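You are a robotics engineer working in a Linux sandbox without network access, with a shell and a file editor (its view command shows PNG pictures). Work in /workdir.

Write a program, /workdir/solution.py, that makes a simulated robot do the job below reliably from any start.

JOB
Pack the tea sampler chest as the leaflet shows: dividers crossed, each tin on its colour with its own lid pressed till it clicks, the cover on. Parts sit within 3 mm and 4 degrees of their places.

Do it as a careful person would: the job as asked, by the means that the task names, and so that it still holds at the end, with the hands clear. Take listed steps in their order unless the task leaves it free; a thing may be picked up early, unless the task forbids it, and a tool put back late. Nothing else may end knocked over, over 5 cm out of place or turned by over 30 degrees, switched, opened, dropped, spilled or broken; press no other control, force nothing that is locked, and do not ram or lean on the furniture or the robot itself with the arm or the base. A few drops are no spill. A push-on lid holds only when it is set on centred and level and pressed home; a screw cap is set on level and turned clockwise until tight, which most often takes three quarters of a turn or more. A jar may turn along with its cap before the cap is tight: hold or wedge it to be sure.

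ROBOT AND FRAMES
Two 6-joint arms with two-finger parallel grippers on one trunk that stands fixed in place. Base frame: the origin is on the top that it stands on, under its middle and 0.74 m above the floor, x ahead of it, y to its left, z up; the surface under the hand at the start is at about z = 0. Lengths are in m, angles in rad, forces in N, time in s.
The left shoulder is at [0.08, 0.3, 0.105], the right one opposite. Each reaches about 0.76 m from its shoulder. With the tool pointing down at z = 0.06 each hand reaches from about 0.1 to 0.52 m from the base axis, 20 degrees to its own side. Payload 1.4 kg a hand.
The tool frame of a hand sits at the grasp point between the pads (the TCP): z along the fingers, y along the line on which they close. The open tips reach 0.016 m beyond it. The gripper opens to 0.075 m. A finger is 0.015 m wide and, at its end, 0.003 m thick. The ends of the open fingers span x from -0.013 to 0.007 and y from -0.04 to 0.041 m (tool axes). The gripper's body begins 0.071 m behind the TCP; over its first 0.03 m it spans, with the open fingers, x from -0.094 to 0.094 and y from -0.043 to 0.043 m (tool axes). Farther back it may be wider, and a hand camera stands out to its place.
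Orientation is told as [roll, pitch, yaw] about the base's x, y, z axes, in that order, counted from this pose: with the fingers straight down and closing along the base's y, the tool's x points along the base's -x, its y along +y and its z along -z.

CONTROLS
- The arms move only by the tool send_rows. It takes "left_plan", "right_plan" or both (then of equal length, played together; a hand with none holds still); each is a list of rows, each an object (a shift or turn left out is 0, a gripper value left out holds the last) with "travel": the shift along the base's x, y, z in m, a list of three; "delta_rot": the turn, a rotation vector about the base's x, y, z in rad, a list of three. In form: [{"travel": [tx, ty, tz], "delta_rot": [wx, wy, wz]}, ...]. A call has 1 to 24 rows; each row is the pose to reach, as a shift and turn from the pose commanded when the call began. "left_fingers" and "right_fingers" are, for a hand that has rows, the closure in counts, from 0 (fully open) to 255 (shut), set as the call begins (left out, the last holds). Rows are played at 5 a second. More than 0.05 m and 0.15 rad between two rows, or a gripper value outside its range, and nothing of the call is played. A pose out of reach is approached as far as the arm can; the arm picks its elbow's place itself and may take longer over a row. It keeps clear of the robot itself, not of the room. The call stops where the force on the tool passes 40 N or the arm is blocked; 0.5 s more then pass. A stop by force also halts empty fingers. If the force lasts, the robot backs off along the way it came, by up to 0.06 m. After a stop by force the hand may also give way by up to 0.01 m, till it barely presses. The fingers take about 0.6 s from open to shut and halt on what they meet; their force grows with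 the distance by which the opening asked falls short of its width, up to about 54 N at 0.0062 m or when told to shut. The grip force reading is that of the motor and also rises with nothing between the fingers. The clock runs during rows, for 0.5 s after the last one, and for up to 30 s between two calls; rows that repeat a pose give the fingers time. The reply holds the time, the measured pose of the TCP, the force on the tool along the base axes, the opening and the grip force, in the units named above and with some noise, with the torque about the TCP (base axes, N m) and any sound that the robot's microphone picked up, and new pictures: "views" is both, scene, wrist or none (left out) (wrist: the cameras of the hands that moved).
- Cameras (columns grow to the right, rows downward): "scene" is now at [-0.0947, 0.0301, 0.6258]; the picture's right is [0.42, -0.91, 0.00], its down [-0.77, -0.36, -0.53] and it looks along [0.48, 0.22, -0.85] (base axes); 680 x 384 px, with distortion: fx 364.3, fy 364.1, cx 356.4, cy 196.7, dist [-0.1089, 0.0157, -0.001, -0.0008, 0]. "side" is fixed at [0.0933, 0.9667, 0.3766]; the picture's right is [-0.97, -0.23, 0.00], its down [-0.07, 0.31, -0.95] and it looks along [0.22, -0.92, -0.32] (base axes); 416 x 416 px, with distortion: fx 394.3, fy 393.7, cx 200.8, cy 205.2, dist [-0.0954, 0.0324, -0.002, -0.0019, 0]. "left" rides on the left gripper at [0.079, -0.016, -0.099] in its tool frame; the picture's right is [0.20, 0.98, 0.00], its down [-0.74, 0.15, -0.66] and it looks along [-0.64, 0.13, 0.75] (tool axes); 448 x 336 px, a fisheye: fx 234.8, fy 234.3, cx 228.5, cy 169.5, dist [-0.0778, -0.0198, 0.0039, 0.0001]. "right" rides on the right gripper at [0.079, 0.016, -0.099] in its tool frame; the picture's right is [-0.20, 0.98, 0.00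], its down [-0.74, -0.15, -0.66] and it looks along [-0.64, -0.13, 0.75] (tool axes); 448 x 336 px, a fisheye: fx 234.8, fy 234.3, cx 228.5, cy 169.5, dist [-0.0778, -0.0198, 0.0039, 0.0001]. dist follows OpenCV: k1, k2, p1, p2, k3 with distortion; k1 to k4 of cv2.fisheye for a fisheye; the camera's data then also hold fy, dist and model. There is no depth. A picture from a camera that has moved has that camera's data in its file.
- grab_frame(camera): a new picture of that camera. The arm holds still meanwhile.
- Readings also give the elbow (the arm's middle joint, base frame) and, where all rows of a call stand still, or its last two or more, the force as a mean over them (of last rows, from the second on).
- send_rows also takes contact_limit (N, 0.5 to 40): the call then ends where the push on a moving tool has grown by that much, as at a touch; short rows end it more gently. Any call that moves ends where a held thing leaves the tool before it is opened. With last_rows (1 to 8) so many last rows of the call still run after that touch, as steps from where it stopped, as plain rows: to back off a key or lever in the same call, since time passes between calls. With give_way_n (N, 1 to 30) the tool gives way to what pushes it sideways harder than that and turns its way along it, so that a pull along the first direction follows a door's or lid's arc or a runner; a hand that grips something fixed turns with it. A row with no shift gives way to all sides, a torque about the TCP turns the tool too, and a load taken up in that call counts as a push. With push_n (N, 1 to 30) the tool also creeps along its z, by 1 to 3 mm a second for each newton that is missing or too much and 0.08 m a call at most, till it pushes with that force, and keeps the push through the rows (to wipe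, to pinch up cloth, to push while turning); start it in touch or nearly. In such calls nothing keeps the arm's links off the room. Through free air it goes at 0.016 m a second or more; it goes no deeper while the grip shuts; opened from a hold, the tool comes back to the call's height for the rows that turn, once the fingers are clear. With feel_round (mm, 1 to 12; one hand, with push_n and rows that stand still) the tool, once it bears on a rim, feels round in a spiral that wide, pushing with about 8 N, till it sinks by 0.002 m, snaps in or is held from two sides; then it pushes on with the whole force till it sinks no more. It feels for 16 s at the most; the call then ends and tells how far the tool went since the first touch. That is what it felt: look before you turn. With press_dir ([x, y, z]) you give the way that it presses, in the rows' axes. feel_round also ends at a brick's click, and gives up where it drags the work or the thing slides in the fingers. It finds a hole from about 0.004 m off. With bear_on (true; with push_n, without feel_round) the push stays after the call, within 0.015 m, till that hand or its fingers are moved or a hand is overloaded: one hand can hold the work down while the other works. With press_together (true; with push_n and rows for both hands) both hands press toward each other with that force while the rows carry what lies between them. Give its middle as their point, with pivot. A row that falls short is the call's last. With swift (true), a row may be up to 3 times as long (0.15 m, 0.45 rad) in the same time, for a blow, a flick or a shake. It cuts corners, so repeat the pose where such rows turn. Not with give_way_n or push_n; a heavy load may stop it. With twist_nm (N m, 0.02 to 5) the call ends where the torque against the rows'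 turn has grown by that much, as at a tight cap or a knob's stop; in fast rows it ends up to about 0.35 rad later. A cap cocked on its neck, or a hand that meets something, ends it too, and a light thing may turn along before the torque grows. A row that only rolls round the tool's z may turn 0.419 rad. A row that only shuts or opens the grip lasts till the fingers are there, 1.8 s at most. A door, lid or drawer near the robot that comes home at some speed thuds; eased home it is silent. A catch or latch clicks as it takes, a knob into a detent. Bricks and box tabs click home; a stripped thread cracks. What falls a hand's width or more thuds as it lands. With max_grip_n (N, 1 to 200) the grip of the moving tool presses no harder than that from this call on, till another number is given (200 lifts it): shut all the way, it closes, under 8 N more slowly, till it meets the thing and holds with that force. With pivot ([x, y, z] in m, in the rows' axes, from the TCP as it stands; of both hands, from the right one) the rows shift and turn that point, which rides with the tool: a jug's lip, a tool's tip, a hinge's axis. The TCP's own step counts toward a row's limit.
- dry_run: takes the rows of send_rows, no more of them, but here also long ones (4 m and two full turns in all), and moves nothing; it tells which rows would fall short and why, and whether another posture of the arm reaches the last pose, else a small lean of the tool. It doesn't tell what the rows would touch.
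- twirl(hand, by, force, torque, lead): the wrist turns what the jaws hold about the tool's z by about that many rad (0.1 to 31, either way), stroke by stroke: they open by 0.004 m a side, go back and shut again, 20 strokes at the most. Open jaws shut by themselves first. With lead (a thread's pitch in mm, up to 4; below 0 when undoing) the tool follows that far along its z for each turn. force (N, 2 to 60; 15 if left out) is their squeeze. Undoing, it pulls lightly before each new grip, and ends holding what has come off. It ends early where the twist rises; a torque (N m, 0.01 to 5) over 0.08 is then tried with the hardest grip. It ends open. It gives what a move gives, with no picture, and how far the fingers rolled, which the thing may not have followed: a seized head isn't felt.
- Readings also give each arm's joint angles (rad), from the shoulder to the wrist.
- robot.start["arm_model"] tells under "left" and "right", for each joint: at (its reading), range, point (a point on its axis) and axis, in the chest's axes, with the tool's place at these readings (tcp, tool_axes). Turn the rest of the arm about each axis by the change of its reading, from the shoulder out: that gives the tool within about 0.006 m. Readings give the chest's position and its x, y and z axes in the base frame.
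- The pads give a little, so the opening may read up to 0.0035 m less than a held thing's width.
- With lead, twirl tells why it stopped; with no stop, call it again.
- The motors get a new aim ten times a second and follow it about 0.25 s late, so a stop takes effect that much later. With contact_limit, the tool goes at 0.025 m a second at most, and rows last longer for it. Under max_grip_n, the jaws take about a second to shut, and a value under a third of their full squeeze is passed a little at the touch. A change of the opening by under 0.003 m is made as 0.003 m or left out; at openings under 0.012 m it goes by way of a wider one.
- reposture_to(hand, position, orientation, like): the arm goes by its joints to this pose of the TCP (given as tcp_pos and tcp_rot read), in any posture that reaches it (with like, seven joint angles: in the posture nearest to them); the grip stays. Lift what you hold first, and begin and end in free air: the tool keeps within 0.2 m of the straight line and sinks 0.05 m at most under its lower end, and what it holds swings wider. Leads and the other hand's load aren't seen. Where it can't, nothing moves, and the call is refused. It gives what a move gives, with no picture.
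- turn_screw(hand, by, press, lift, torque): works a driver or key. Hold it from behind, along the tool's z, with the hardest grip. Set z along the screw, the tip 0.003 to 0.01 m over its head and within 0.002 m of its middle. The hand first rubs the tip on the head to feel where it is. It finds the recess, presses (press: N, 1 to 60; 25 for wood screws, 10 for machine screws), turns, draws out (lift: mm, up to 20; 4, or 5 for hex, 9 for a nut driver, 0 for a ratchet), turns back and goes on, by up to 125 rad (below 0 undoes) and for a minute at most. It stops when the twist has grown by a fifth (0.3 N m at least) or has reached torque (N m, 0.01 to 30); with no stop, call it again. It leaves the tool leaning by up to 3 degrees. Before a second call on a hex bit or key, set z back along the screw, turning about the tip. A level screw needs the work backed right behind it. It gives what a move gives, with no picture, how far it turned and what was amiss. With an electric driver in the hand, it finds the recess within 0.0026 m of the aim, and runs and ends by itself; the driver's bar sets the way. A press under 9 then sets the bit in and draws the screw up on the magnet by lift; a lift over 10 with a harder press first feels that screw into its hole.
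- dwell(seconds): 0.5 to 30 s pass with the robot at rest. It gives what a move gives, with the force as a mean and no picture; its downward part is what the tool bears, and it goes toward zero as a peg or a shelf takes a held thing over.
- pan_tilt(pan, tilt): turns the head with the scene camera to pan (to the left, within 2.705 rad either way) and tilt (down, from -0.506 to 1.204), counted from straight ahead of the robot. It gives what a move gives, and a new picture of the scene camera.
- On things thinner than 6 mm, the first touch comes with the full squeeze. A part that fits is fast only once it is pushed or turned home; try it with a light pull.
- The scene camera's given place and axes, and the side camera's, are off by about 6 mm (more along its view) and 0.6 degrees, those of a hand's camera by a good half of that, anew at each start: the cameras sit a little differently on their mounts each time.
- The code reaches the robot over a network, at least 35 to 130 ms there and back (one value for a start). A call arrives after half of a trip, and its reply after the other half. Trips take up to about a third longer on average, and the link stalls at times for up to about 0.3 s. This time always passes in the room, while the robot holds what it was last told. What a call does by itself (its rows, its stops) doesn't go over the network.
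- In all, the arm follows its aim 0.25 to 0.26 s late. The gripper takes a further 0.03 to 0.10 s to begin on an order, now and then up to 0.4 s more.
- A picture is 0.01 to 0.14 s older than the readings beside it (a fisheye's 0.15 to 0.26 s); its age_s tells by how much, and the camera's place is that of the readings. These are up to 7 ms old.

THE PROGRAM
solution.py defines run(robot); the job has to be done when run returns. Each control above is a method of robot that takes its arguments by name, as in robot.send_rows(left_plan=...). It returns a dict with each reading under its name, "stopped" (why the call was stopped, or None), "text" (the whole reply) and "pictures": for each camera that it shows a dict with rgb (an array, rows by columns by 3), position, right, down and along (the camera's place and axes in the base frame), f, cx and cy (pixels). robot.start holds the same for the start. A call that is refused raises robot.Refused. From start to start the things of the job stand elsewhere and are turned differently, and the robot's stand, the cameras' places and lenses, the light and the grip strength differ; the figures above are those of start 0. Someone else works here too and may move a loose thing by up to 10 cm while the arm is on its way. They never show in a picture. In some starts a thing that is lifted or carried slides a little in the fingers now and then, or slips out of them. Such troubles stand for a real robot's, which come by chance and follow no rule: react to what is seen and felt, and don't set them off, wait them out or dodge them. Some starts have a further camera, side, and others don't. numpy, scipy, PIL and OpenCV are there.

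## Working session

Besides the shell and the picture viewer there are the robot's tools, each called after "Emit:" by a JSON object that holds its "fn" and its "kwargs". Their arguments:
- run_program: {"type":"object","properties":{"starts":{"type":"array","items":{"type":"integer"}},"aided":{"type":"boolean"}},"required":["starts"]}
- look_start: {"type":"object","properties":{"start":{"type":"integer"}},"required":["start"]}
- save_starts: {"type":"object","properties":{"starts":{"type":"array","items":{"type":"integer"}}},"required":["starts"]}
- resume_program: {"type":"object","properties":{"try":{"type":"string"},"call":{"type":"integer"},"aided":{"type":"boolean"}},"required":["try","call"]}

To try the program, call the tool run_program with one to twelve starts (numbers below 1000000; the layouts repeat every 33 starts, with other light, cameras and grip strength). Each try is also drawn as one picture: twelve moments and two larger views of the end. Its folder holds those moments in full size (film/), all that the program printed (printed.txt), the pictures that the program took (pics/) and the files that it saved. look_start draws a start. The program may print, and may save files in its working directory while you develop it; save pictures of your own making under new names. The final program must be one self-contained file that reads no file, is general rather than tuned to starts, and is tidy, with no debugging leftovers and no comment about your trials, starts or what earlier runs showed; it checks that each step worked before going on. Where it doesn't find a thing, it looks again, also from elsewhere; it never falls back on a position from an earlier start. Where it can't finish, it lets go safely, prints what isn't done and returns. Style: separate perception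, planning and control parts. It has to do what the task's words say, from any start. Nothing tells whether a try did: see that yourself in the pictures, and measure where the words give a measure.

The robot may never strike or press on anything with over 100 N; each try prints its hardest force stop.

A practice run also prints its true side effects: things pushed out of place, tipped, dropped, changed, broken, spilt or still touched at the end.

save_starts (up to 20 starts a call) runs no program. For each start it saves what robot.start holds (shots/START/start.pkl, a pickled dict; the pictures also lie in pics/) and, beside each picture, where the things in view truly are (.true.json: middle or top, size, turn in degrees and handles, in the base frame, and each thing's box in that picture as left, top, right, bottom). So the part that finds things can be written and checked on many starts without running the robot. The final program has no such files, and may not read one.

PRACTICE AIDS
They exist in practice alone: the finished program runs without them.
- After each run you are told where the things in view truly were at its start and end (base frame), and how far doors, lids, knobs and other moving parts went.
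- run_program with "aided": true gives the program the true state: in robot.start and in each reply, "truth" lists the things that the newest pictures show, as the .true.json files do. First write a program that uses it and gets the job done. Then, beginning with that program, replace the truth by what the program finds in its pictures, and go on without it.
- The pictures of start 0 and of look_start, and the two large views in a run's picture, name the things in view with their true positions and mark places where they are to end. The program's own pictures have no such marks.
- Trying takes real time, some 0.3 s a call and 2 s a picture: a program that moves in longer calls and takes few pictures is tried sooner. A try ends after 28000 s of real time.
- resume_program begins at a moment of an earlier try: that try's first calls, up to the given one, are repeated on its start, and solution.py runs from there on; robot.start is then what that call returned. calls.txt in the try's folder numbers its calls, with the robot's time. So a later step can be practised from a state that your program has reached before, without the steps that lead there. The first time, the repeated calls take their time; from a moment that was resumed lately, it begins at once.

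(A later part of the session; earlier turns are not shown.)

```bash
cd /workdir; cat src/g_task.py
```

```text
# ======================================================================================
# Control: the job
# ======================================================================================

HEAD_AT_WORK = (0.1, 0.98)
# Places to look from: an arm, its angles, and the head's pan and tilt.
LOOKOUTS = [("right", REST["right"], HEAD_AT_WORK),
            ("right", (0.6, -0.3, 0.25, -0.45, 0, 0), (-0.45, 1.1)),
            ("left", (-0.3, -0.5, 0.5, -0.3, 0, 1.7), (0.6, 1.1)),
            ("right", (0.0, -0.5, 0.5, -0.3, 0, -1.7), (-0.8, 1.1)),
            ("right", (0.8, -0.4, 0.4, -0.3, 0, 1.3), (0.0, 1.2)),
            ("left", (-0.8, -0.4, 0.4, -0.3, 0, -1.3), (0.3, 0.8))]
# By how much the aim at a seat is shifted, from one snag to the next.
NUDGES = np.array([(0, 0), (0, 0), (1.5, 0), (-1.5, 0), (0, 1), (0, -1), (2.5, 0), (-2.5, 0),
                   (1.5, 1), (-1.5, -1), (1.5, -1), (-1.5, 1)]) * MM
FINE, FAIR, TRIES = 2.0 * MM, 2.6 * MM, 10


class Packer:
    """Does the leaflet's steps one by one, and checks each of them in the pictures."""

    def __init__(self, robot):
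        self.robot, self.world = robot, World(robot.start)
        self.planner = Planner(self.world)
        self.arms = {side: Arm(robot, self.world, side) for side in SIDES}
        self.steps = packing_order(self.world.things)
        self.origins, self.aim = {}, None
        self.tolerance = {thing: FINE if thing.kind is TIN else FAIR for thing, _ in self.steps}
        self.head = None

    # ---- Looking ----

    def see(self, reply, cameras):
        """Takes in a reply's pictures; returns the view of the last one."""
        for camera in cameras:
            view = self.world.observe(camera, reply["pictures"][camera])
            self.world.search(view, self.world.missing())
        return view

    def look(self, arm, scene=False):
        return self.see(arm.wait(views="both" if scene else "wrist"), ["scene"] * scene + [arm.side])

    def aim_head(self, direction):
        reply = self.robot.pan_tilt(pan=direction[0], tilt=direction[1])
        self.head = direction
        self.world.follow(reply)
        self.see(reply, ["scene"])

    def survey(self, wanted):
        """Looks from one place after another until the wanted things are found."""
        places = [(side, self.arms[side].kinematics.forward(angles), direction) for side, angles, direction in LOOKOUTS]
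        places[1:1] = [(*vantage, HEAD_AT_WORK) for thing in self.world.missing() if thing.fallen and thing in wanted
                       for vantage in self.planner.vantages(thing)]
        for side, pose, direction in places:
            with contextlib.suppress(Setback):
                self.travel(self.use(side), pose, None if self.world.held(side) else OPEN_WIDTH)
            self.aim_head(direction)
            if self.world.misses(wanted):
                self.look(self.arms[side])
            say('  survey', [thing.name for thing in self.world.missing()])  # DEV
            if not self.world.misses(wanted):
                break
        if self.head != HEAD_AT_WORK:
            self.aim_head(HEAD_AT_WORK)

    # ---- Moving ----

    def travel(self, arm, goal, width=None):
        route = self.planner.route(arm.side, goal, max(arm.limb.width, width or 0))
        if route is None or not arm.reaches(route):
            raise Setback(f"the {arm.side} arm has no free way")
        arm.follow(route, **({} if width is None else arm.fingers(width)))

    def rest(self, arm):
        if not arm.limb.rests():
            self.travel(arm, arm.kinematics.forward(REST[arm.side]))

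    def use(self, side):
        """The arm on one side, once the other one is out of its way."""
        for other in SIDES.keys() - {side}:
            self.rest(self.arms[other])
        return self.arms[side]

    def lift(self, arm, most):
        """Lifts the hand straight up, by no more than the arm can."""
        heights = [height for height in np.arange(most, 0.005, -0.005)
                   if self.planner.room(arm.side, raised(arm.pose(), height)) > 0.02]
        if heights:
            arm.line(raised(arm.pose(), heights[0]), 0.011, free=False)

    def rise(self, arm):
        """Lifts the hand clear of the things; a second move makes up for what the first one lacks."""
        load = self.world.held(arm.side)
        for _ in range(2):
            self.lift(arm, TRAVEL_HEIGHT - (carry(arm.pose(), PAD[:3, 3])[2] if load is None else load.lowest()))

    # ---- Taking and putting ----

    def take(self, arm, thing, plan):
        """Picks a thing up; returns False if it is no longer where the plan expected it."""
        goal = thing.world() @ plan.hold
        self.aim = arm.side, goal
        self.travel(arm, raised(goal, plan.rise), open_width(thing))
        for scene, height, step in ((True, thing.kind.grip_depth + 0.012, 0.02), (False, MM, 0.008)):
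            self.look(arm, scene)
            before, goal = goal, thing.world() @ plan.hold
            if (thing.lost or norm(difference(goal, before)[:3]) > 0.015 or self.planner.room(arm.side, goal) < 0.02
                    or self.planner.gaps(arm.side, goal, arm.limb.width, thing).min() < -MM):
                self.rise(arm)
                return False
            descent = straight(arm.pose(), raised(goal, height), step)
            if scene and not arm.reaches(descent + [raised(goal, -2 * MM)]):
                raise Setback(f"the {arm.side} arm cannot get down to it")
            arm.follow(descent, free=scene)
        if self.look(arm).refutes(thing) or norm(difference(thing.world() @ plan.hold, arm.pose())[:3]) > 8 * MM:
            raise Setback("the fingers did not get round it")
        arm.home(thing.world() @ plan.hold, PAD[:3, 3], 1.4 * MM)
        say('  grip miss', difference(thing.world() @ plan.hold, arm.pose()) / [MM, MM, MM, DEG, DEG, DEG])  # DEV
        arm.wait(4, **arm.fingers(0))
        if not arm.grips(thing):
            arm.wait(3, **arm.fingers(open_width(thing)))
            raise Setback("the fingers did not close on it")
        self.origins[thing] = Body("origin", (), thing.pose, thing.parent)
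        self.world.grasp(thing, arm.side, plan.hold)
        self.lift(arm, plan.rise)
        self.check_load(arm, thing, pivot=3)
        return True

    def check_load(self, arm, thing, scene=False, pivot=0):
        """Sees how the thing lies in the fingers, between which it may have turned by some degrees."""
        self.world.allow_pivot(thing, pivot)
        view = self.look(arm, scene or thing.kind is COVER)
        if not view.confirms(thing):
            self.world.refit(view, thing, loose(6, 6, 6, 4, 8, 4))
        if arm.limb.width < 0.3 * thing.kind.grip_width:
            raise Setback("it is not in the hand")

    def put(self, arm, thing, seat):
        """Brings the held thing to a seat and lets it go there."""
        target, arm.heard = self.bring(arm, thing, seat), ""
        if seat.parent is not None and not any(self.insert(arm, thing, target, nudge) for nudge in NUDGES):
            raise Setback("it does not go in")
        if seat.parent is None or thing.kind is TIN:
            self.set_down(arm, thing, target, 0.7 * MM if seat.parent else 4 * MM)
        say('  down', offset(thing, target) / [MM, MM, MM, DEG, DEG, DEG])  # DEV
        arm.wait()
        self.world.release(thing, target)
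        if thing.kind is LID and thing.parent is not None and "snap" in arm.heard:
            self.world.click(thing)
        arm.wait(3, **arm.fingers(release_width(thing)))
        self.lift(arm, thing.kind.grip_depth + 0.025)
        self.look(arm, scene=thing.kind is COVER)
        say('  left', offset(thing, target) / [MM, MM, MM, DEG, DEG, DEG], thing.lost)  # DEV

    def bring(self, arm, thing, seat):
        """Carries the held thing over a seat, and follows the seat if that has been moved."""
        base = [other for other in self.world.things.values() if other.parent is None and seat.rides_on(other)]
        for _ in range(4):
            if self.world.misses(base):
                self.survey(base)
            station = self.planner.station(arm.side, thing, seat.world(), inverse(thing.pose), release_width(thing))
            if np.isinf(station.cost) or self.world.misses(base):
                break
            target = Body("target", (), turn(2, station.turn), seat)
            self.aim = arm.side, carrying(thing, target, 0)
            self.travel(self.use(arm.side), carrying(thing, target, station.rise))
            self.check_load(arm, thing, scene=True, pivot=3)
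            if norm(offset(thing, target)[:2]) < 0.025 and not self.world.misses(base):
                if arm.reaches(straight(arm.pose(), carrying(thing, target, 0))):
                    return target
                self.planner.avoid(*self.aim)
        raise Setback("it cannot be brought to its seat")

    def insert(self, arm, thing, target, nudge):
        """Aims the held thing just over its seat and lowers it; returns False if it snags."""
        kind, aim = thing.kind, Body("aim", (), shift(*nudge), target)
        arm.line(carrying(thing, aim, kind.entry + 9 * MM))
        self.check_load(arm, thing)
        for attempt in range(4):
            arm.home(carrying(thing, aim, kind.entry + 3 * MM), thing.pose[:3, 3], kind.play)
            before = offset(thing, aim)  # DEV
            self.check_load(arm, thing)
            say('  aim', before[:3] / MM, offset(thing, aim) / [MM, MM, MM, DEG, DEG, DEG])  # DEV
            if norm(offset(thing, aim)[:2]) < kind.play * (1.4 + 0.3 * attempt):
                break
        for height in (kind.entry - 8 * MM, 4 * MM if kind is TIN else -3 * MM):
            arm.line(raised(arm.pose(), height - offset(thing, aim)[2]), 4 * MM, free=False)
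            say('  lower', round(height / MM), offset(thing, aim) / [MM, MM, MM, DEG, DEG, DEG])  # DEV
            if offset(thing, aim)[2] > max(height, -MM) + 4 * MM:
                self.lift(arm, kind.entry + 9 * MM - offset(thing, aim)[2])
                self.check_load(arm, thing, scene=True, pivot=6)
                return False
        return True

    def set_down(self, arm, thing, target, tolerance):
        """Lowers the held thing on to a flat seat, anew until a picture shows it on the spot."""
        if offset(thing, target)[2] > 0.01:
            arm.line(carrying(thing, target, 8 * MM))
            self.check_load(arm, thing)
            arm.line(carrying(thing, target, 0), 3 * MM, free=False)
        for attempt in range(4):
            arm.home(carrying(thing, target, 0), thing.pose[:3, 3], tolerance, free=False)
            before = offset(thing, target)  # DEV
            self.look(arm)
            say('  set', before[:3] / MM, offset(thing, target) / [MM, MM, MM, DEG, DEG, DEG])  # DEV
            if norm(offset(thing, target)[:2]) < tolerance * (1.3 + 0.2 * attempt):
                break

    def press(self, lid):
        """Presses a lid that lies on its tin, harder and harder, until it clicks."""
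        plan, tips = self.planner.pressing(lid), np.array([1.5, 0, 15.5]) * MM
        if plan.side is None:
            raise Setback(f"no arm can press the {lid.name}")
        arm, self.aim = self.use(plan.side), (plan.side, lid.world() @ plan.hold)
        self.travel(arm, raised(lid.world() @ plan.hold, plan.rise), 0.0)
        if self.look(arm).refutes(lid):
            raise Setback(f"the {lid.name} is not to be seen on its tin")
        arm.heard = ""
        arm.home(raised(lid.world() @ plan.hold, 4 * MM), tips, 1.0 * MM)
        # No dry runs while it presses: their replies carry no sounds.
        most = next((force for force in (40, 32, 24) if arm.allows([arm.bearing(tips, 1.2 * force)])), 0)
        try:
            arm.line(raised(lid.world() @ plan.hold, -2 * MM), 2.1 * MM, free=False)
            for asked in range(8, most + 1, 4):
                if arm.push(tips, asked) > 33 or "snap" in arm.heard:
                    break
                say('  push', asked, LOG['calls'][-1][2][arm.side + '_ft_force'], carry(inverse(lid.world()) @ arm.pose(), tips) / MM)  # DEV
            arm.push(tips, 0.0)
        finally:
            if "snap" in arm.heard:
                self.world.click(lid)
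        self.lift(arm, plan.rise)
        self.world.unsettle(lid, loose(0.7, 0.7))
        self.look(arm)
        say('  pressed', lid.clicked, offset(lid.parent, dict(self.steps)[lid.parent])[:3] / MM, lid.pose[:3, 3] / MM)  # DEV
        if not lid.clicked:
            raise Setback("it did not click")

    # ---- The job ----

    def seated(self, thing, seat):
        return thing.parent is seat.parent and not thing.lost and norm(offset(thing, seat)[:3]) < self.tolerance[thing]

    def undone(self):
        """The steps that are left; a lid that lies on its tin is pressed before all else."""
        steps = [(thing, seat) for thing, seat in self.steps
                 if not self.seated(thing, seat) or (thing.kind is LID and not thing.clicked)]
        return sorted(steps, key=lambda step: not self.seated(*step))

    def do_step(self, thing, seat):
        self.aim = None
        needed = [other for other in self.world.things.values() if thing.rides_on(other) or seat.rides_on(other)]
        if self.world.misses(needed):
            self.survey(needed)
            if thing.lost and thing.parent is not None:
                self.world.lose(thing)
            if self.world.misses(needed):
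                thing.fallen = True
                raise Setback("it is not to be found")
        elif self.seated(thing, seat):
            self.press(thing)
        else:
            plan, target = self.planner.transfer(thing, seat)
            if plan.side is None:
                raise Setback("no arm can move it")
            say(thing.name, plan.side, round(180 - lean_of(plan.hold) / DEG), round(plan.cost, 1), target.name, carry(plan.hold, PAD[:3, 3]) / MM, round(lean_of(thing.world()) / DEG), round(lean_of(target.world()) / DEG))  # DEV
            arm = self.use(plan.side)
            if self.take(arm, thing, plan):
                self.put(arm, thing, target)

    def dropped(self, thing):
        """A thing has left the hand: it is sought in its seat if it was right over that, else on the table."""
        for seat in (dict(self.steps)[thing], self.origins[thing]):
            if seat.parent is not None and norm(offset(thing, seat)[:2]) < 0.008:
                self.world.release(thing, Body("target", (), None, seat))
                thing.lost = True
                return
        self.world.lose(thing)

    def free_hand(self, arm):
        """Lifts a hand clear and sets what it holds aside, back where it came from, or else in its seat."""
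        thing = self.world.held(arm.side)
        if thing is not None and arm.limb.width < 0.3 * thing.kind.grip_width:
            self.dropped(thing)
        self.rise(arm)
        thing = self.world.held(arm.side)
        if thing is not None:
            spots = [] if thing.kind is DIVIDER else list(self.planner.free_spots(thing))
            seats = spots + [self.origins[thing], dict(self.steps)[thing]]
            self.put(arm, thing, self.planner.reachable(arm.side, thing, seats))

    def let_go(self, arm):
        """The last resort: lowers what a hand holds on to whatever lies under it, and opens."""
        thing, lowest = self.world.held(arm.side), arm.pose()
        while (thing.lowest(lowest @ thing.pose) > MM and self.planner.room(arm.side, lowest) > 0.03
               and self.planner.gaps(arm.side, lowest, arm.limb.width, load=thing).min() > 0):
            lowest = raised(lowest, -MM)
        with contextlib.suppress(Setback):
            arm.line(lowest, 0.008, free=False)
        self.world.lose(thing)
        with contextlib.suppress(Setback):
            arm.wait(3, **arm.fingers(release_width(thing)))
            self.rise(arm)

    def note(self, subject, setback):
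        """Reports a setback, and keeps later plans from the pose that it came in."""
        print(f"{subject}: {setback}.")
        say('SETBACK', subject, setback)  # DEV
        if self.aim is not None:
            self.planner.avoid(*self.aim)
        self.aim = None

    def recover(self):
        for arm in self.arms.values():
            for _ in range(3):
                try:
                    self.free_hand(arm)
                    break
                except Setback as setback:
                    self.note(f"Freeing the {arm.side} hand", setback)
            if self.world.held(arm.side):
                self.let_go(arm)

    def run(self):
        # The arms hide too much of the leaflet at first.
        view = self.world.observe("scene", self.robot.start["pictures"]["scene"])
        self.world.search(view, [thing for thing in self.world.missing() if thing.kind is not LEAFLET])
        self.survey(self.world.things.values())
        tries = dict.fromkeys(self.world.things.values(), 0)
        while self.undone():
            thing, seat = self.undone()[0]
            tries[thing] += 1
            if tries[thing] > TRIES:
                break
            try:
                self.do_step(thing, seat)
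            except Setback as setback:
                self.note(f"The {thing.name}", setback)
                self.recover()
            if self.seated(thing, seat) or tries[thing] > 3:
                self.tolerance[thing] = FAIR
        for arm in self.arms.values():
            with contextlib.suppress(Setback):
                self.rest(arm)
        for thing, _ in self.undone():
            print(f"Not done: the {thing.name}.")


def run(robot):
    Packer(robot).run()
```

Emit:
{"fn": "run_program", "kwargs": {"starts": [79,80,81,82,83,84,85,87,88,89,90,185], "aided": true}}

```text
start 79: the program ran to its end; ended at 554 s after 383 calls; force stops 0; side effects: none; picture: runs/039_start79/film.png
truly, at the start (base frame, m): sampler chest middle [0.339, 0.162, 0.021], turned -86.0 degrees; dark divider middle [0.22, 0.35, 0.025], turned -96.0 degrees; pale divider middle [0.271, 0.344, 0.025], turned -96.0 degrees; red tea tin middle [0.066, -0.11, 0.029], turned -148.0 degrees; yellow tea tin middle [0.286, -0.033, 0.029], turned -24.0 degrees; green tea tin middle [0.186, 0.172, 0.029], turned -121.0 degrees; blue tea tin middle [0.457, -0.12, 0.029], turned -12.0 degrees; chest cover middle [0.401, 0.362, 0.035], turned -100.0 degrees; red tin lid middle [0.177, 0.075, 0.008], turned 163.0 degrees; yellow tin lid middle [0.275, -0.155, 0.008], turned 170.0 degrees; green tin lid middle [0.259, -0.252, 0.008], turned -65.0 degrees; blue tin lid middle [0.451, -0.012, 0.008], turned -89.0 degrees; divider block middle [0.246, 0.347, 0.01], turned -96.0 degrees; leaflet middle [0.612, 0.227, 0.133], turned -90.0 degrees
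truly, at the end (base frame, m): sampler chest middle [0.339, 0.162, 0.021], turned -86.0 degrees; dark divider middle [0.339, 0.163, 0.025], turned 94.0 degrees; pale divider middle [0.34, 0.162, 0.025], turned -175.0 degrees; red tea tin middle [0.368, 0.197, 0.037], turned -53.0 degrees; yellow tea tin middle [0.372, 0.133, 0.037], turned -34.0 degrees; green tea tin middle [0.306, 0.193, 0.037], turned -117.0 degrees; blue tea tin middle [0.311, 0.127, 0.037], turned 8.0 degrees; chest cover middle [0.339, 0.163, 0.065], turned -85.0 degrees; red tin lid middle [0.368, 0.197, 0.063], turned -178.0 degrees; yellow tin lid middle [0.372, 0.133, 0.063], turned -170.0 degrees; green tin lid middle [0.306, 0.193, 0.063], turned -1.0 degrees; blue tin lid middle [0.311, 0.127, 0.063], turned -69.0 degrees; divider block middle [0.24, 0.348, 0.01], turned -96.0 degrees
The green lid: the right arm cannot get down to it.
tins off r 0.6 y 1.5 g 0.5 b 0.4
calls 382 looks 131 cpu 51 t 554.0

start 80: the program ran to its end; ended at 524 s after 389 calls; force stops 0; side effects: none; picture: runs/039_start80/film.png
truly, at the start (base frame, m): sampler chest middle [0.38, 0.172, 0.021], turned 85.0 degrees; dark divider middle [0.167, 0.364, 0.025], turned -89.0 degrees; pale divider middle [0.219, 0.365, 0.025], turned -89.0 degrees; red tea tin middle [0.342, -0.081, 0.029], turned -152.0 degrees; yellow tea tin middle [0.254, -0.187, 0.029], turned 131.0 degrees; green tea tin middle [0.144, -0.072, 0.029], turned -87.0 degrees; blue tea tin middle [0.19, 0.034, 0.029], turned 154.0 degrees; chest cover middle [0.406, 0.391, 0.035], turned -100.0 degrees; red tin lid middle [0.159, 0.154, 0.008], turned -107.0 degrees; yellow tin lid middle [0.136, -0.185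, 0.008], turned -140.0 degrees; green tin lid middle [0.502, -0.165, 0.008], turned 118.0 degrees; blue tin lid middle [0.456, -0.053, 0.008], turned 66.0 degrees; divider block middle [0.193, 0.365, 0.01], turned -89.0 degrees; leaflet middle [0.631, 0.109, 0.133], turned -93.0 degrees
truly, at the end (base frame, m): sampler chest middle [0.38, 0.172, 0.021], turned 85.0 degrees; dark divider middle [0.379, 0.173, 0.025], turned 85.0 degrees; pale divider middle [0.38, 0.172, 0.025], turned 176.0 degrees; red tea tin middle [0.346, 0.143, 0.037], turned -111.0 degrees; yellow tea tin middle [0.351, 0.207, 0.037], turned 171.0 degrees; green tea tin middle [0.407, 0.138, 0.037], turned -32.0 degrees; blue tea tin middle [0.413, 0.202, 0.037], turned -106.0 degrees; chest cover middle [0.379, 0.172, 0.065], turned -95.0 degrees; red tin lid middle [0.346, 0.143, 0.063], turned -126.0 degrees; yellow tin lid middle [0.351, 0.207, 0.063], turned -84.0 degrees; green tin lid middle [0.407, 0.138, 0.063], turned 143.0 degrees; blue tin lid middle [0.413, 0.202, 0.063], turned 62.0 degrees; divider block middle [0.189, 0.364, 0.01], turned -88.0 degrees
tins off r 1.1 y 1.3 g 1.5 b 0.5
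calls 388 looks 134 cpu 48 t 524.1

start 81: the program ran to its end; ended at 1167 s after 648 calls; force stops 0; side effects: none; picture: runs/039_start81/film.png
truly, at the start (base frame, m): sampler chest middle [0.32, 0.115, 0.021], turned 89.0 degrees; dark divider middle [0.141, 0.236, 0.025], turned -85.0 degrees; pale divider middle [0.193, 0.241, 0.025], turned -85.0 degrees; red tea tin middle [0.326, -0.051, 0.029], turned -166.0 degrees; yellow tea tin middle [0.225, -0.028, 0.029], turned -80.0 degrees; green tea tin middle [0.53, -0.168, 0.029], turned -136.0 degrees; blue tea tin middle [0.15, 0.118, 0.029], turned 170.0 degrees; chest cover middle [0.398, 0.324, 0.035], turned -94.0 degrees; red tin lid middle [0.463, 0.016, 0.008], turned -179.0 degrees; yellow tin lid middle [0.367, -0.27, 0.008], turned 39.0 degrees; green tin lid middle [0.238, -0.183, 0.008], turned 90.0 degrees; blue tin lid middle [0.27, -0.27, 0.008], turned -12.0 degrees; divider block middle [0.167, 0.239, 0.01], turned -85.0 degrees; leaflet middle [0.633, 0.112, 0.133], turned -97.0 degrees
truly, at the end (base frame, m): sampler chest middle [0.319, 0.114, 0.021], turned 89.0 degrees; dark divider middle [0.111, 0.219, 0.002], turned -90.0 degrees; pale divider middle [0.193, 0.241, 0.025], turned -86.0 degrees; red tea tin middle [0.326, -0.051, 0.029], turned -166.0 degrees; yellow tea tin middle [0.225, -0.028, 0.029], turned -80.0 degrees; green tea tin middle [0.53, -0.168, 0.029], turned -136.0 degrees; blue tea tin middle [0.15, 0.118, 0.029], turned 170.0 degrees; chest cover middle [0.398, 0.324, 0.035], turned -94.0 degrees; red tin lid middle [0.463, 0.016, 0.008], turned -179.0 degrees; yellow tin lid middle [0.367, -0.27, 0.008], turned 39.0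 degrees; green tin lid middle [0.238, -0.183, 0.008], turned 90.0 degrees; blue tin lid middle [0.27, -0.27, 0.008], turned -12.0 degrees; divider block middle [0.167, 0.239, 0.01], turned -86.0 degrees
The dark divider: it does not go in.
The dark divider: it is not to be found.
The dark divider: it is not to be found.
The dark divider: it is not to be found.
The dark divider: it is not to be found.
The dark divider: it is not to be found.
The dark divider: it is not to be found.
The dark divider: it is not to be found.
The dark divider: it is not to be found.
The dark divider: it is not to be found.
Not done: the dark divider.
Not done: the pale divider.
Not done: the red tin.
Not done: the yellow tin.
Not done: the green tin.
Not done: the blue tin.
Not done: the red lid.
Not done: the yellow lid.
Not done: the green lid.
Not done: the blue lid.
Not done: the cover.
tins off r 187.3 y 424.5 g 286.2 b 423.9
calls 647 looks 199 cpu 90 t 1167.3

start 82: the program ran to its end; ended at 673 s after 455 calls; force stops 0; side effects: none; picture: runs/039_start82/film.png
truly, at the start (base frame, m): sampler chest middle [0.293, -0.011, 0.021], turned -173.0 degrees; dark divider middle [0.147, 0.216, 0.025], turned -94.0 degrees; pale divider middle [0.198, 0.213, 0.025], turned -94.0 degrees; red tea tin middle [0.344, -0.394, 0.029], turned 76.0 degrees; yellow tea tin middle [0.119, -0.064, 0.029], turned -118.0 degrees; green tea tin middle [0.105, 0.03, 0.029], turned 114.0 degrees; blue tea tin middle [0.549, -0.284, 0.029], turned -130.0 degrees; chest cover middle [0.355, 0.203, 0.035], turned 98.0 degrees; red tin lid middle [0.24, -0.47, 0.008], turned -55.0 degrees; yellow tin lid middle [0.345, -0.261, 0.008], turned -156.0 degrees; green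 tin lid middle [0.218, -0.238, 0.008], turned -42.0 degrees; blue tin lid middle [0.319, -0.151, 0.008], turned 126.0 degrees; divider block middle [0.172, 0.214, 0.01], turned -94.0 degrees; leaflet middle [0.579, -0.008, 0.133], turned -96.0 degrees
truly, at the end (base frame, m): sampler chest middle [0.293, -0.012, 0.021], turned -173.0 degrees; dark divider middle [0.293, -0.012, 0.025], turned -173.0 degrees; pale divider middle [0.293, -0.013, 0.025], turned -83.0 degrees; red tea tin middle [0.328, -0.039, 0.037], turned 127.0 degrees; yellow tea tin middle [0.264, -0.047, 0.037], turned -171.0 degrees; green tea tin middle [0.321, 0.022, 0.037], turned 77.0 degrees; blue tea tin middle [0.256, 0.013, 0.037], turned -92.0 degrees; chest cover middle [0.292, -0.013, 0.065], turned 7.0 degrees; red tin lid middle [0.328, -0.039, 0.063], turned 43.0 degrees; yellow tin lid middle [0.264, -0.047, 0.063], turned -119.0 degrees; green tin lid middle [0.321, 0.022, 0.063], turned 11.0 degrees; blue tin lid middle [0.256, 0.013, 0.063], turned 148.0 degrees; divider block middle [0.174, 0.214, 0.01], turned -94.0 degrees
The blue tin: stopped in row 5 (right hand): the held thing left the tool; the commanded pose is now the measured one.
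The cover: stopped in row 10 (left hand): the held thing left the tool; the commanded pose is now the measured one.
tins off r 1.3 y 0.5 g 0.9 b 1.7
calls 454 looks 157 cpu 69 t 672.5

start 83: the program ran to its end; ended at 624 s after 436 calls; force stops 0; side effects: none; picture: runs/039_start83/film.png
truly, at the start (base frame, m): sampler chest middle [0.336, 0.124, 0.021], turned -68.0 degrees; dark divider middle [0.164, 0.34, 0.025], turned -66.0 degrees; pale divider middle [0.211, 0.361, 0.025], turned -66.0 degrees; red tea tin middle [0.155, 0.194, 0.029], turned -34.0 degrees; yellow tea tin middle [0.127, -0.021, 0.029], turned 94.0 degrees; green tea tin middle [0.371, -0.025, 0.029], turned -91.0 degrees; blue tea tin middle [0.443, -0.136, 0.029], turned 21.0 degrees; chest cover middle [0.393, 0.397, 0.035], turned -93.0 degrees; red tin lid middle [0.308, -0.29, 0.008], turned -174.0 degrees; yellow tin lid middle [0.336, -0.124, 0.008], turned 125.0 degrees; green tin lid middle [0.195, -0.203, 0.008], turned 0.0 degrees; blue tin lid middle [0.137, -0.108, 0.008], turned 74.0 degrees; leaflet middle [0.6, 0.232, 0.133], turned -94.0 degrees; divider block middle [0.187, 0.35, 0.01], turned -66.0 degrees
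truly, at the end (base frame, m): sampler chest middle [0.336, 0.124, 0.021], turned -68.0 degrees; dark divider middle [0.336, 0.125, 0.025], turned 112.0 degrees; pale divider middle [0.336, 0.124, 0.025], turned 23.0 degrees; red tea tin middle [0.353, 0.166, 0.037], turned -27.0 degrees; yellow tea tin middle [0.377, 0.105, 0.037], turned 114.0 degrees; green tea tin middle [0.294, 0.142, 0.037], turned -58.0 degrees; blue tea tin middle [0.32, 0.082, 0.037], turned 59.0 degrees; chest cover middle [0.335, 0.124, 0.065], turned 112.0 degrees; red tin lid middle [0.353, 0.166, 0.063], turned -107.0 degrees; yellow tin lid middle [0.377, 0.105, 0.063], turned 165.0 degrees; green tin lid middle [0.294, 0.142, 0.063], turned 67.0 degrees; blue tin lid middle [0.32, 0.082, 0.063], turned 127.0 degrees; divider block middle [0.181, 0.348, 0.01], turned -66.0 degrees
The cover: stopped in row 6 (left hand): the held thing left the tool; the commanded pose is now the measured one.
tins off r 0.8 y 0.3 g 1.5 b 0.3
calls 435 looks 143 cpu 54 t 623.4

start 84: the program ran to its end; ended at 671 s after 455 calls; force stops 0; side effects: none; picture: runs/039_start84/film.png
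truly, at the start (base frame, m): sampler chest middle [0.299, 0.112, 0.021], turned -98.0 degrees; dark divider middle [0.167, 0.361, 0.025], turned -79.0 degrees; pale divider middle [0.218, 0.371, 0.025], turned -79.0 degrees; red tea tin middle [0.214, -0.045, 0.029], turned 100.0 degrees; yellow tea tin middle [0.12, 0.19, 0.029], turned 118.0 degrees; green tea tin middle [0.439, 0.134, 0.029], turned 121.0 degrees; blue tea tin middle [0.434, -0.169, 0.029], turned 117.0 degrees; chest cover middle [0.38, 0.357, 0.035], turned -94.0 degrees; red tin lid middle [0.169, -0.27, 0.008], turned 37.0 degrees; yellow tin lid middle [0.448, -0.073, 0.008], turned -126.0 degrees; green tin lid middle [0.287, -0.173, 0.008], turned -54.0 degrees; blue tin lid middle [0.338, -0.043, 0.008], turned 52.0 degrees; divider block middle [0.192, 0.366, 0.01], turned -79.0 degrees; leaflet middle [0.623, 0.052, 0.133], turned -83.0 degrees
truly, at the end (base frame, m): sampler chest middle [0.299, 0.112, 0.021], turned -98.0 degrees; dark divider middle [0.298, 0.112, 0.025], turned 82.0 degrees; pale divider middle [0.298, 0.112, 0.025], turned 172.0 degrees; red tea tin middle [0.336, 0.142, 0.037], turned 136.0 degrees; yellow tea tin middle [0.325, 0.076, 0.037], turned 49.0 degrees; green tea tin middle [0.273, 0.15, 0.037], turned 113.0 degrees; blue tea tin middle [0.264, 0.084, 0.037], turned 138.0 degrees; chest cover middle [0.3, 0.112, 0.065], turned -98.0 degrees; red tin lid middle [0.336, 0.142, 0.063], turned 149.0 degrees; yellow tin lid middle [0.325, 0.076, 0.063], turned -119.0 degrees; green tin lid middle [0.273, 0.15, 0.063], turned -31.0 degrees; blue tin lid middle [0.264, 0.084, 0.063], turned 44.0 degrees; divider block middle [0.189, 0.365, 0.01],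 turned -79.0 degrees
tins off r 2.7 y 0.7 g 1.3 b 0.2
calls 454 looks 153 cpu 59 t 670.5

start 85: the program ran to its end; ended at 568 s after 391 calls; force stops 0; side effects: none; picture: runs/039_start85/film.png
truly, at the start (base frame, m): sampler chest middle [0.331, 0.071, 0.021], turned 15.0 degrees; dark divider middle [0.204, 0.236, 0.025], turned -58.0 degrees; pale divider middle [0.249, 0.263, 0.025], turned -58.0 degrees; red tea tin middle [0.097, -0.077, 0.029], turned -125.0 degrees; yellow tea tin middle [0.436, -0.087, 0.029], turned 65.0 degrees; green tea tin middle [0.549, -0.2, 0.029], turned 15.0 degrees; blue tea tin middle [0.148, 0.015, 0.029], turned 139.0 degrees; chest cover middle [0.416, 0.281, 0.035], turned 88.0 degrees; red tin lid middle [0.301, -0.17, 0.008], turned -154.0 degrees; yellow tin lid middle [0.195, -0.088, 0.008], turned -108.0 degrees; green tin lid middle [0.16, -0.184, 0.008], turned -46.0 degrees; blue tin lid middle [0.231, -0.284, 0.008], turned 79.0 degrees; divider block middle [0.227, 0.249, 0.01], turned -58.0 degrees; leaflet middle [0.637, 0.07, 0.133], turned -98.0 degrees
truly, at the end (base frame, m): sampler chest middle [0.331, 0.071, 0.021], turned 15.0 degrees; dark divider middle [0.332, 0.071, 0.025], turned 15.0 degrees; pale divider middle [0.331, 0.072, 0.025], turned -75.0 degrees; red tea tin middle [0.292, 0.093, 0.037], turned -96.0 degrees; yellow tea tin middle [0.355, 0.111, 0.037], turned 95.0 degrees; green tea tin middle [0.308, 0.032, 0.037], turned 73.0 degrees; blue tea tin middle [0.371, 0.05, 0.037], turned -176.0 degrees; chest cover middle [0.33, 0.072, 0.065], turned 15.0 degrees; red tin lid middle [0.292, 0.093, 0.063], turned -124.0 degrees; yellow tin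 lid middle [0.355, 0.111, 0.063], turned -108.0 degrees; green tin lid middle [0.308, 0.032, 0.063], turned 15.0 degrees; blue tin lid middle [0.371, 0.05, 0.063], turned 169.0 degrees; divider block middle [0.225, 0.249, 0.01], turned -58.0 degrees
tins off r 1.0 y 1.9 g 1.1 b 0.5
calls 390 looks 133 cpu 55 t 568.2

start 87: the program ran to its end; ended at 687 s after 460 calls; force stops 0; side effects: none; picture: runs/039_start87/film.png
truly, at the start (base frame, m): sampler chest middle [0.31, 0.115, 0.021], turned -81.0 degrees; dark divider middle [0.208, 0.3, 0.025], turned -78.0 degrees; pale divider middle [0.259, 0.311, 0.025], turned -78.0 degrees; red tea tin middle [0.133, 0.183, 0.029], turned 52.0 degrees; yellow tea tin middle [0.277, -0.16, 0.029], turned -151.0 degrees; green tea tin middle [0.41, -0.104, 0.029], turned 154.0 degrees; blue tea tin middle [0.601, -0.146, 0.029], turned -70.0 degrees; chest cover middle [0.406, 0.338, 0.035], turned -74.0 degrees; red tin lid middle [0.442, 0.02, 0.008], turned 169.0 degrees; yellow tin lid middle [0.478, -0.194, 0.008], turned 101.0 degrees; green tin lid middle [0.171, -0.052, 0.008], turned 127.0 degrees; blue tin lid middle [0.377, -0.31, 0.008], turned 103.0 degrees; divider block middle [0.233, 0.305, 0.01], turned -78.0 degrees; leaflet middle [0.62, 0.133, 0.133], turned -88.0 degrees
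truly, at the end (base frame, m): sampler chest middle [0.31, 0.115, 0.021], turned -81.0 degrees; dark divider middle [0.309, 0.116, 0.025], turned -81.0 degrees; pale divider middle [0.31, 0.115, 0.025], turned 9.0 degrees; red tea tin middle [0.336, 0.152, 0.037], turned 60.0 degrees; yellow tea tin middle [0.344, 0.088, 0.037], turned -148.0 degrees; green tea tin middle [0.275, 0.143, 0.037], turned 74.0 degrees; blue tea tin middle [0.285, 0.078, 0.037], turned -47.0 degrees; chest cover middle [0.311, 0.115, 0.065], turned -82.0 degrees; red tin lid middle [0.336, 0.152, 0.063], turned 149.0 degrees; yellow tin lid middle [0.344, 0.088, 0.063], turned -171.0 degrees; green tin lid middle [0.275, 0.143, 0.063], turned 106.0 degrees; blue tin lid middle [0.285, 0.078, 0.063], turned 156.0 degrees; divider block middle [0.231, 0.304, 0.01], turned -77.0 degrees
The yellow tin: stopped in row 6 (right hand): the held thing left the tool; the commanded pose is now the measured one.
The green tin: stopped in row 9 (right hand): the held thing left the tool; the commanded pose is now the measured one.
tins off r 0.8 y 1.6 g 0.7 b 0.3
calls 459 looks 150 cpu 61 t 686.7

start 88: the program ran to its end; ended at 686 s after 472 calls; force stops 0; side effects: none; picture: runs/039_start88/film.png
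truly, at the start (base frame, m): sampler chest middle [0.201, 0.175, 0.021], turned -12.0 degrees; dark divider middle [0.157, 0.407, 0.025], turned -111.0 degrees; pale divider middle [0.205, 0.389, 0.025], turned -111.0 degrees; red tea tin middle [0.262, -0.213, 0.029], turned 125.0 degrees; yellow tea tin middle [0.26, -0.063, 0.029], turned -32.0 degrees; green tea tin middle [0.356, 0.294, 0.029], turned -16.0 degrees; blue tea tin middle [0.061, 0.09, 0.029], turned -95.0 degrees; chest cover middle [0.362, 0.507, 0.035], turned 146.0 degrees; red tin lid middle [0.367, 0.132, 0.008], turned 171.0 degrees; yellow tin lid middle [0.138, 0.001, 0.008], turned 41.0 degrees; green tin lid middle [0.028, -0.124, 0.008], turned 161.0 degrees; blue tin lid middle [0.405, -0.022, 0.008], turned 161.0 degrees; leaflet middle [0.581, 0.118, 0.133], turned -83.0 degrees; divider block middle [0.181, 0.398, 0.01], turned -111.0 degrees
truly, at the end (base frame, m): sampler chest middle [0.201, 0.175, 0.021], turned -12.0 degrees; dark divider middle [0.201, 0.176, 0.025], turned 168.0 degrees; pale divider middle [0.201, 0.175, 0.025], turned 78.0 degrees; red tea tin middle [0.176, 0.211, 0.037], turned -172.0 degrees; yellow tea tin middle [0.239, 0.199, 0.037], turned 1.0 degrees; green tea tin middle [0.162, 0.152, 0.037], turned -102.0 degrees; blue tea tin middle [0.225, 0.14, 0.037], turned -47.0 degrees; chest cover middle [0.2, 0.176, 0.065], turned -12.0 degrees; red tin lid middle [0.176, 0.211, 0.063], turned -128.0 degrees; yellow tin lid middle [0.239, 0.199, 0.063], turned 150.0 degrees; green tin lid middle [0.162, 0.152, 0.063], turned -151.0 degrees; blue tin lid middle [0.225, 0.14, 0.063], turned 149.0 degrees; divider block middle [0.179, 0.398,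 0.01], turned -111.0 degrees
The red lid: it did not click.
tins off r 1.1 y 0.8 g 0.6 b 2.5
calls 471 looks 142 cpu 54 t 685.6

start 89: the program ran to its end; ended at 561 s after 388 calls; force stops 0; side effects: none; picture: runs/039_start89/film.png
truly, at the start (base frame, m): sampler chest middle [0.24, 0.158, 0.021], turned 89.0 degrees; dark divider middle [0.202, 0.357, 0.025], turned -92.0 degrees; pale divider middle [0.254, 0.355, 0.025], turned -92.0 degrees; red tea tin middle [0.411, 0.156, 0.029], turned 109.0 degrees; yellow tea tin middle [0.402, -0.088, 0.029], turned 177.0 degrees; green tea tin middle [0.526, -0.148, 0.029], turned -82.0 degrees; blue tea tin middle [0.214, -0.131, 0.029], turned -148.0 degrees; chest cover middle [0.407, 0.382, 0.035], turned 99.0 degrees; red tin lid middle [0.432, -0.004, 0.008], turned -115.0 degrees; yellow tin lid middle [0.31, -0.013, 0.008], turned -23.0 degrees; green tin lid middle [0.21, -0.261, 0.008], turned 64.0 degrees; blue tin lid middle [0.426, -0.175, 0.008], turned -145.0 degrees; divider block middle [0.228, 0.356, 0.01], turned -92.0 degrees; leaflet middle [0.64, 0.166, 0.133], turned -99.0 degrees
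truly, at the end (base frame, m): sampler chest middle [0.239, 0.158, 0.021], turned 89.0 degrees; dark divider middle [0.238, 0.158, 0.025], turned 89.0 degrees; pale divider middle [0.239, 0.158, 0.025], turned 180.0 degrees; red tea tin middle [0.207, 0.125, 0.037], turned 66.0 degrees; yellow tea tin middle [0.209, 0.191, 0.037], turned -139.0 degrees; green tea tin middle [0.268, 0.125, 0.037], turned -83.0 degrees; blue tea tin middle [0.27, 0.192, 0.037], turned -118.0 degrees; chest cover middle [0.239, 0.158, 0.065], turned 89.0 degrees; red tin lid middle [0.207, 0.125, 0.063], turned -116.0 degrees; yellow tin lid middle [0.209, 0.191, 0.063], turned 81.0 degrees; green tin lid middle [0.268, 0.125, 0.063], turned 124.0 degrees; blue tin lid middle [0.27, 0.192, 0.063], turned -116.0 degrees; divider block middle [0.223, 0.356, 0.01], turned -92.0 degrees
tins off r 1.0 y 0.3 g 1.2 b 1.8
calls 387 looks 131 cpu 47 t 560.6

start 90: the program ran to its end; ended at 487 s after 351 calls; force stops 0; side effects: none; picture: runs/039_start90/film.png
truly, at the start (base frame, m): sampler chest middle [0.361, 0.358, 0.021], turned 173.0 degrees; dark divider middle [0.122, 0.424, 0.025], turned -86.0 degrees; pale divider middle [0.174, 0.427, 0.025], turned -86.0 degrees; red tea tin middle [0.302, 0.21, 0.029], turned -146.0 degrees; yellow tea tin middle [0.182, 0.263, 0.029], turned -76.0 degrees; green tea tin middle [0.14, 0.112, 0.029], turned -13.0 degrees; blue tea tin middle [0.431, 0.102, 0.029], turned -98.0 degrees; chest cover middle [0.387, 0.541, 0.035], turned -95.0 degrees; red tin lid middle [0.466, 0.201, 0.008], turned -95.0 degrees; yellow tin lid middle [0.383, -0.039, 0.008], turned 26.0 degrees; green tin lid middle [0.099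, 0.019, 0.008], turned -103.0 degrees; blue tin lid middle [0.302, 0.119, 0.008], turned -88.0 degrees; leaflet middle [0.611, 0.403, 0.133], turned -89.0 degrees; divider block middle [0.148, 0.426, 0.01], turned -86.0 degrees
truly, at the end (base frame, m): sampler chest middle [0.361, 0.358, 0.021], turned 173.0 degrees; dark divider middle [0.361, 0.358, 0.025], turned 173.0 degrees; pale divider middle [0.361, 0.359, 0.025], turned -97.0 degrees; red tea tin middle [0.39, 0.324, 0.037], turned -123.0 degrees; yellow tea tin middle [0.325, 0.332, 0.037], turned -82.0 degrees; green tea tin middle [0.397, 0.385, 0.037], turned 114.0 degrees; blue tea tin middle [0.333, 0.392, 0.037], turned -29.0 degrees; chest cover middle [0.36, 0.358, 0.065], turned 173.0 degrees; red tin lid middle [0.39, 0.324, 0.063], turned -42.0 degrees; yellow tin lid middle [0.325, 0.332, 0.063], turned 109.0 degrees; green tin lid middle [0.397, 0.385, 0.063], turned 101.0 degrees; blue tin lid middle [0.333, 0.392, 0.063], turned -21.0 degrees; divider block middle [0.146, 0.425, 0.01], turned -87.0 degrees
tins off r 0.6 y 0.6 g 0.5 b 0.9
calls 350 looks 129 cpu 49 t 486.4

start 185: the program ran to its end; ended at 1126 s after 785 calls; force stops 0; side effects: none; picture: runs/039_start185/film.png
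truly, at the start (base frame, m): sampler chest middle [0.517, -0.004, 0.021], turned -156.0 degrees; dark divider middle [0.722, 0.171, 0.025], turned -175.0 degrees; pale divider middle [0.726, 0.119, 0.025], turned -175.0 degrees; red tea tin middle [0.116, -0.032, 0.029], turned 168.0 degrees; yellow tea tin middle [0.273, -0.276, 0.029], turned -27.0 degrees; green tea tin middle [0.317, 0.031, 0.029], turned 164.0 degrees; blue tea tin middle [0.354, 0.281, 0.029], turned -76.0 degrees; chest cover middle [0.768, -0.101, 0.035], turned -158.0 degrees; red tin lid middle [0.345, -0.058, 0.008], turned 16.0 degrees; yellow tin lid middle [0.216, -0.035, 0.008], turned -33.0 degrees; green tin lid middle [0.289, -0.171, 0.008], turned -51.0 degrees; blue tin lid middle [0.224, 0.086, 0.008], turned -2.0 degrees; leaflet middle [0.588, -0.346, 0.133], turned 179.0 degrees; divider block middle [0.724, 0.145, 0.01], turned -175.0 degrees
truly, at the end (base frame, m): sampler chest middle [0.517, -0.003, 0.021], turned -155.0 degrees; dark divider middle [0.517, -0.004, 0.025], turned -155.0 degrees; pale divider middle [0.517, -0.004, 0.025], turned 115.0 degrees; red tea tin middle [0.559, -0.018, 0.037], turned 119.0 degrees; yellow tea tin middle [0.5, -0.045, 0.037], turned 13.0 degrees; green tea tin middle [0.533, 0.04, 0.037], turned 114.0 degrees; blue tea tin middle [0.473, 0.01, 0.037], turned -97.0 degrees; chest cover middle [0.517, -0.002, 0.065], turned -156.0 degrees; red tin lid middle [0.559, -0.018, 0.063], turned 41.0 degrees; yellow tin lid middle [0.5, -0.045, 0.063], turned -24.0 degrees; green tin lid middle [0.533, 0.04, 0.063], turned -72.0 degrees; blue tin lid middle [0.473, 0.01, 0.063], turned 22.0 degrees; leaflet middle [0.588, -0.346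, 0.133], turned 179.0 degrees
The dark divider: the fingers did not get round it.
The dark divider: it cannot be brought to its seat.
The green lid: stopped in row 2 (left hand): the arm was blocked (hand on something outside); the commanded pose is now the measured one.
tins off r 1.2 y 0.4 g 1.5 b 1.7
calls 784 looks 233 cpu 108 t 1125.5
```

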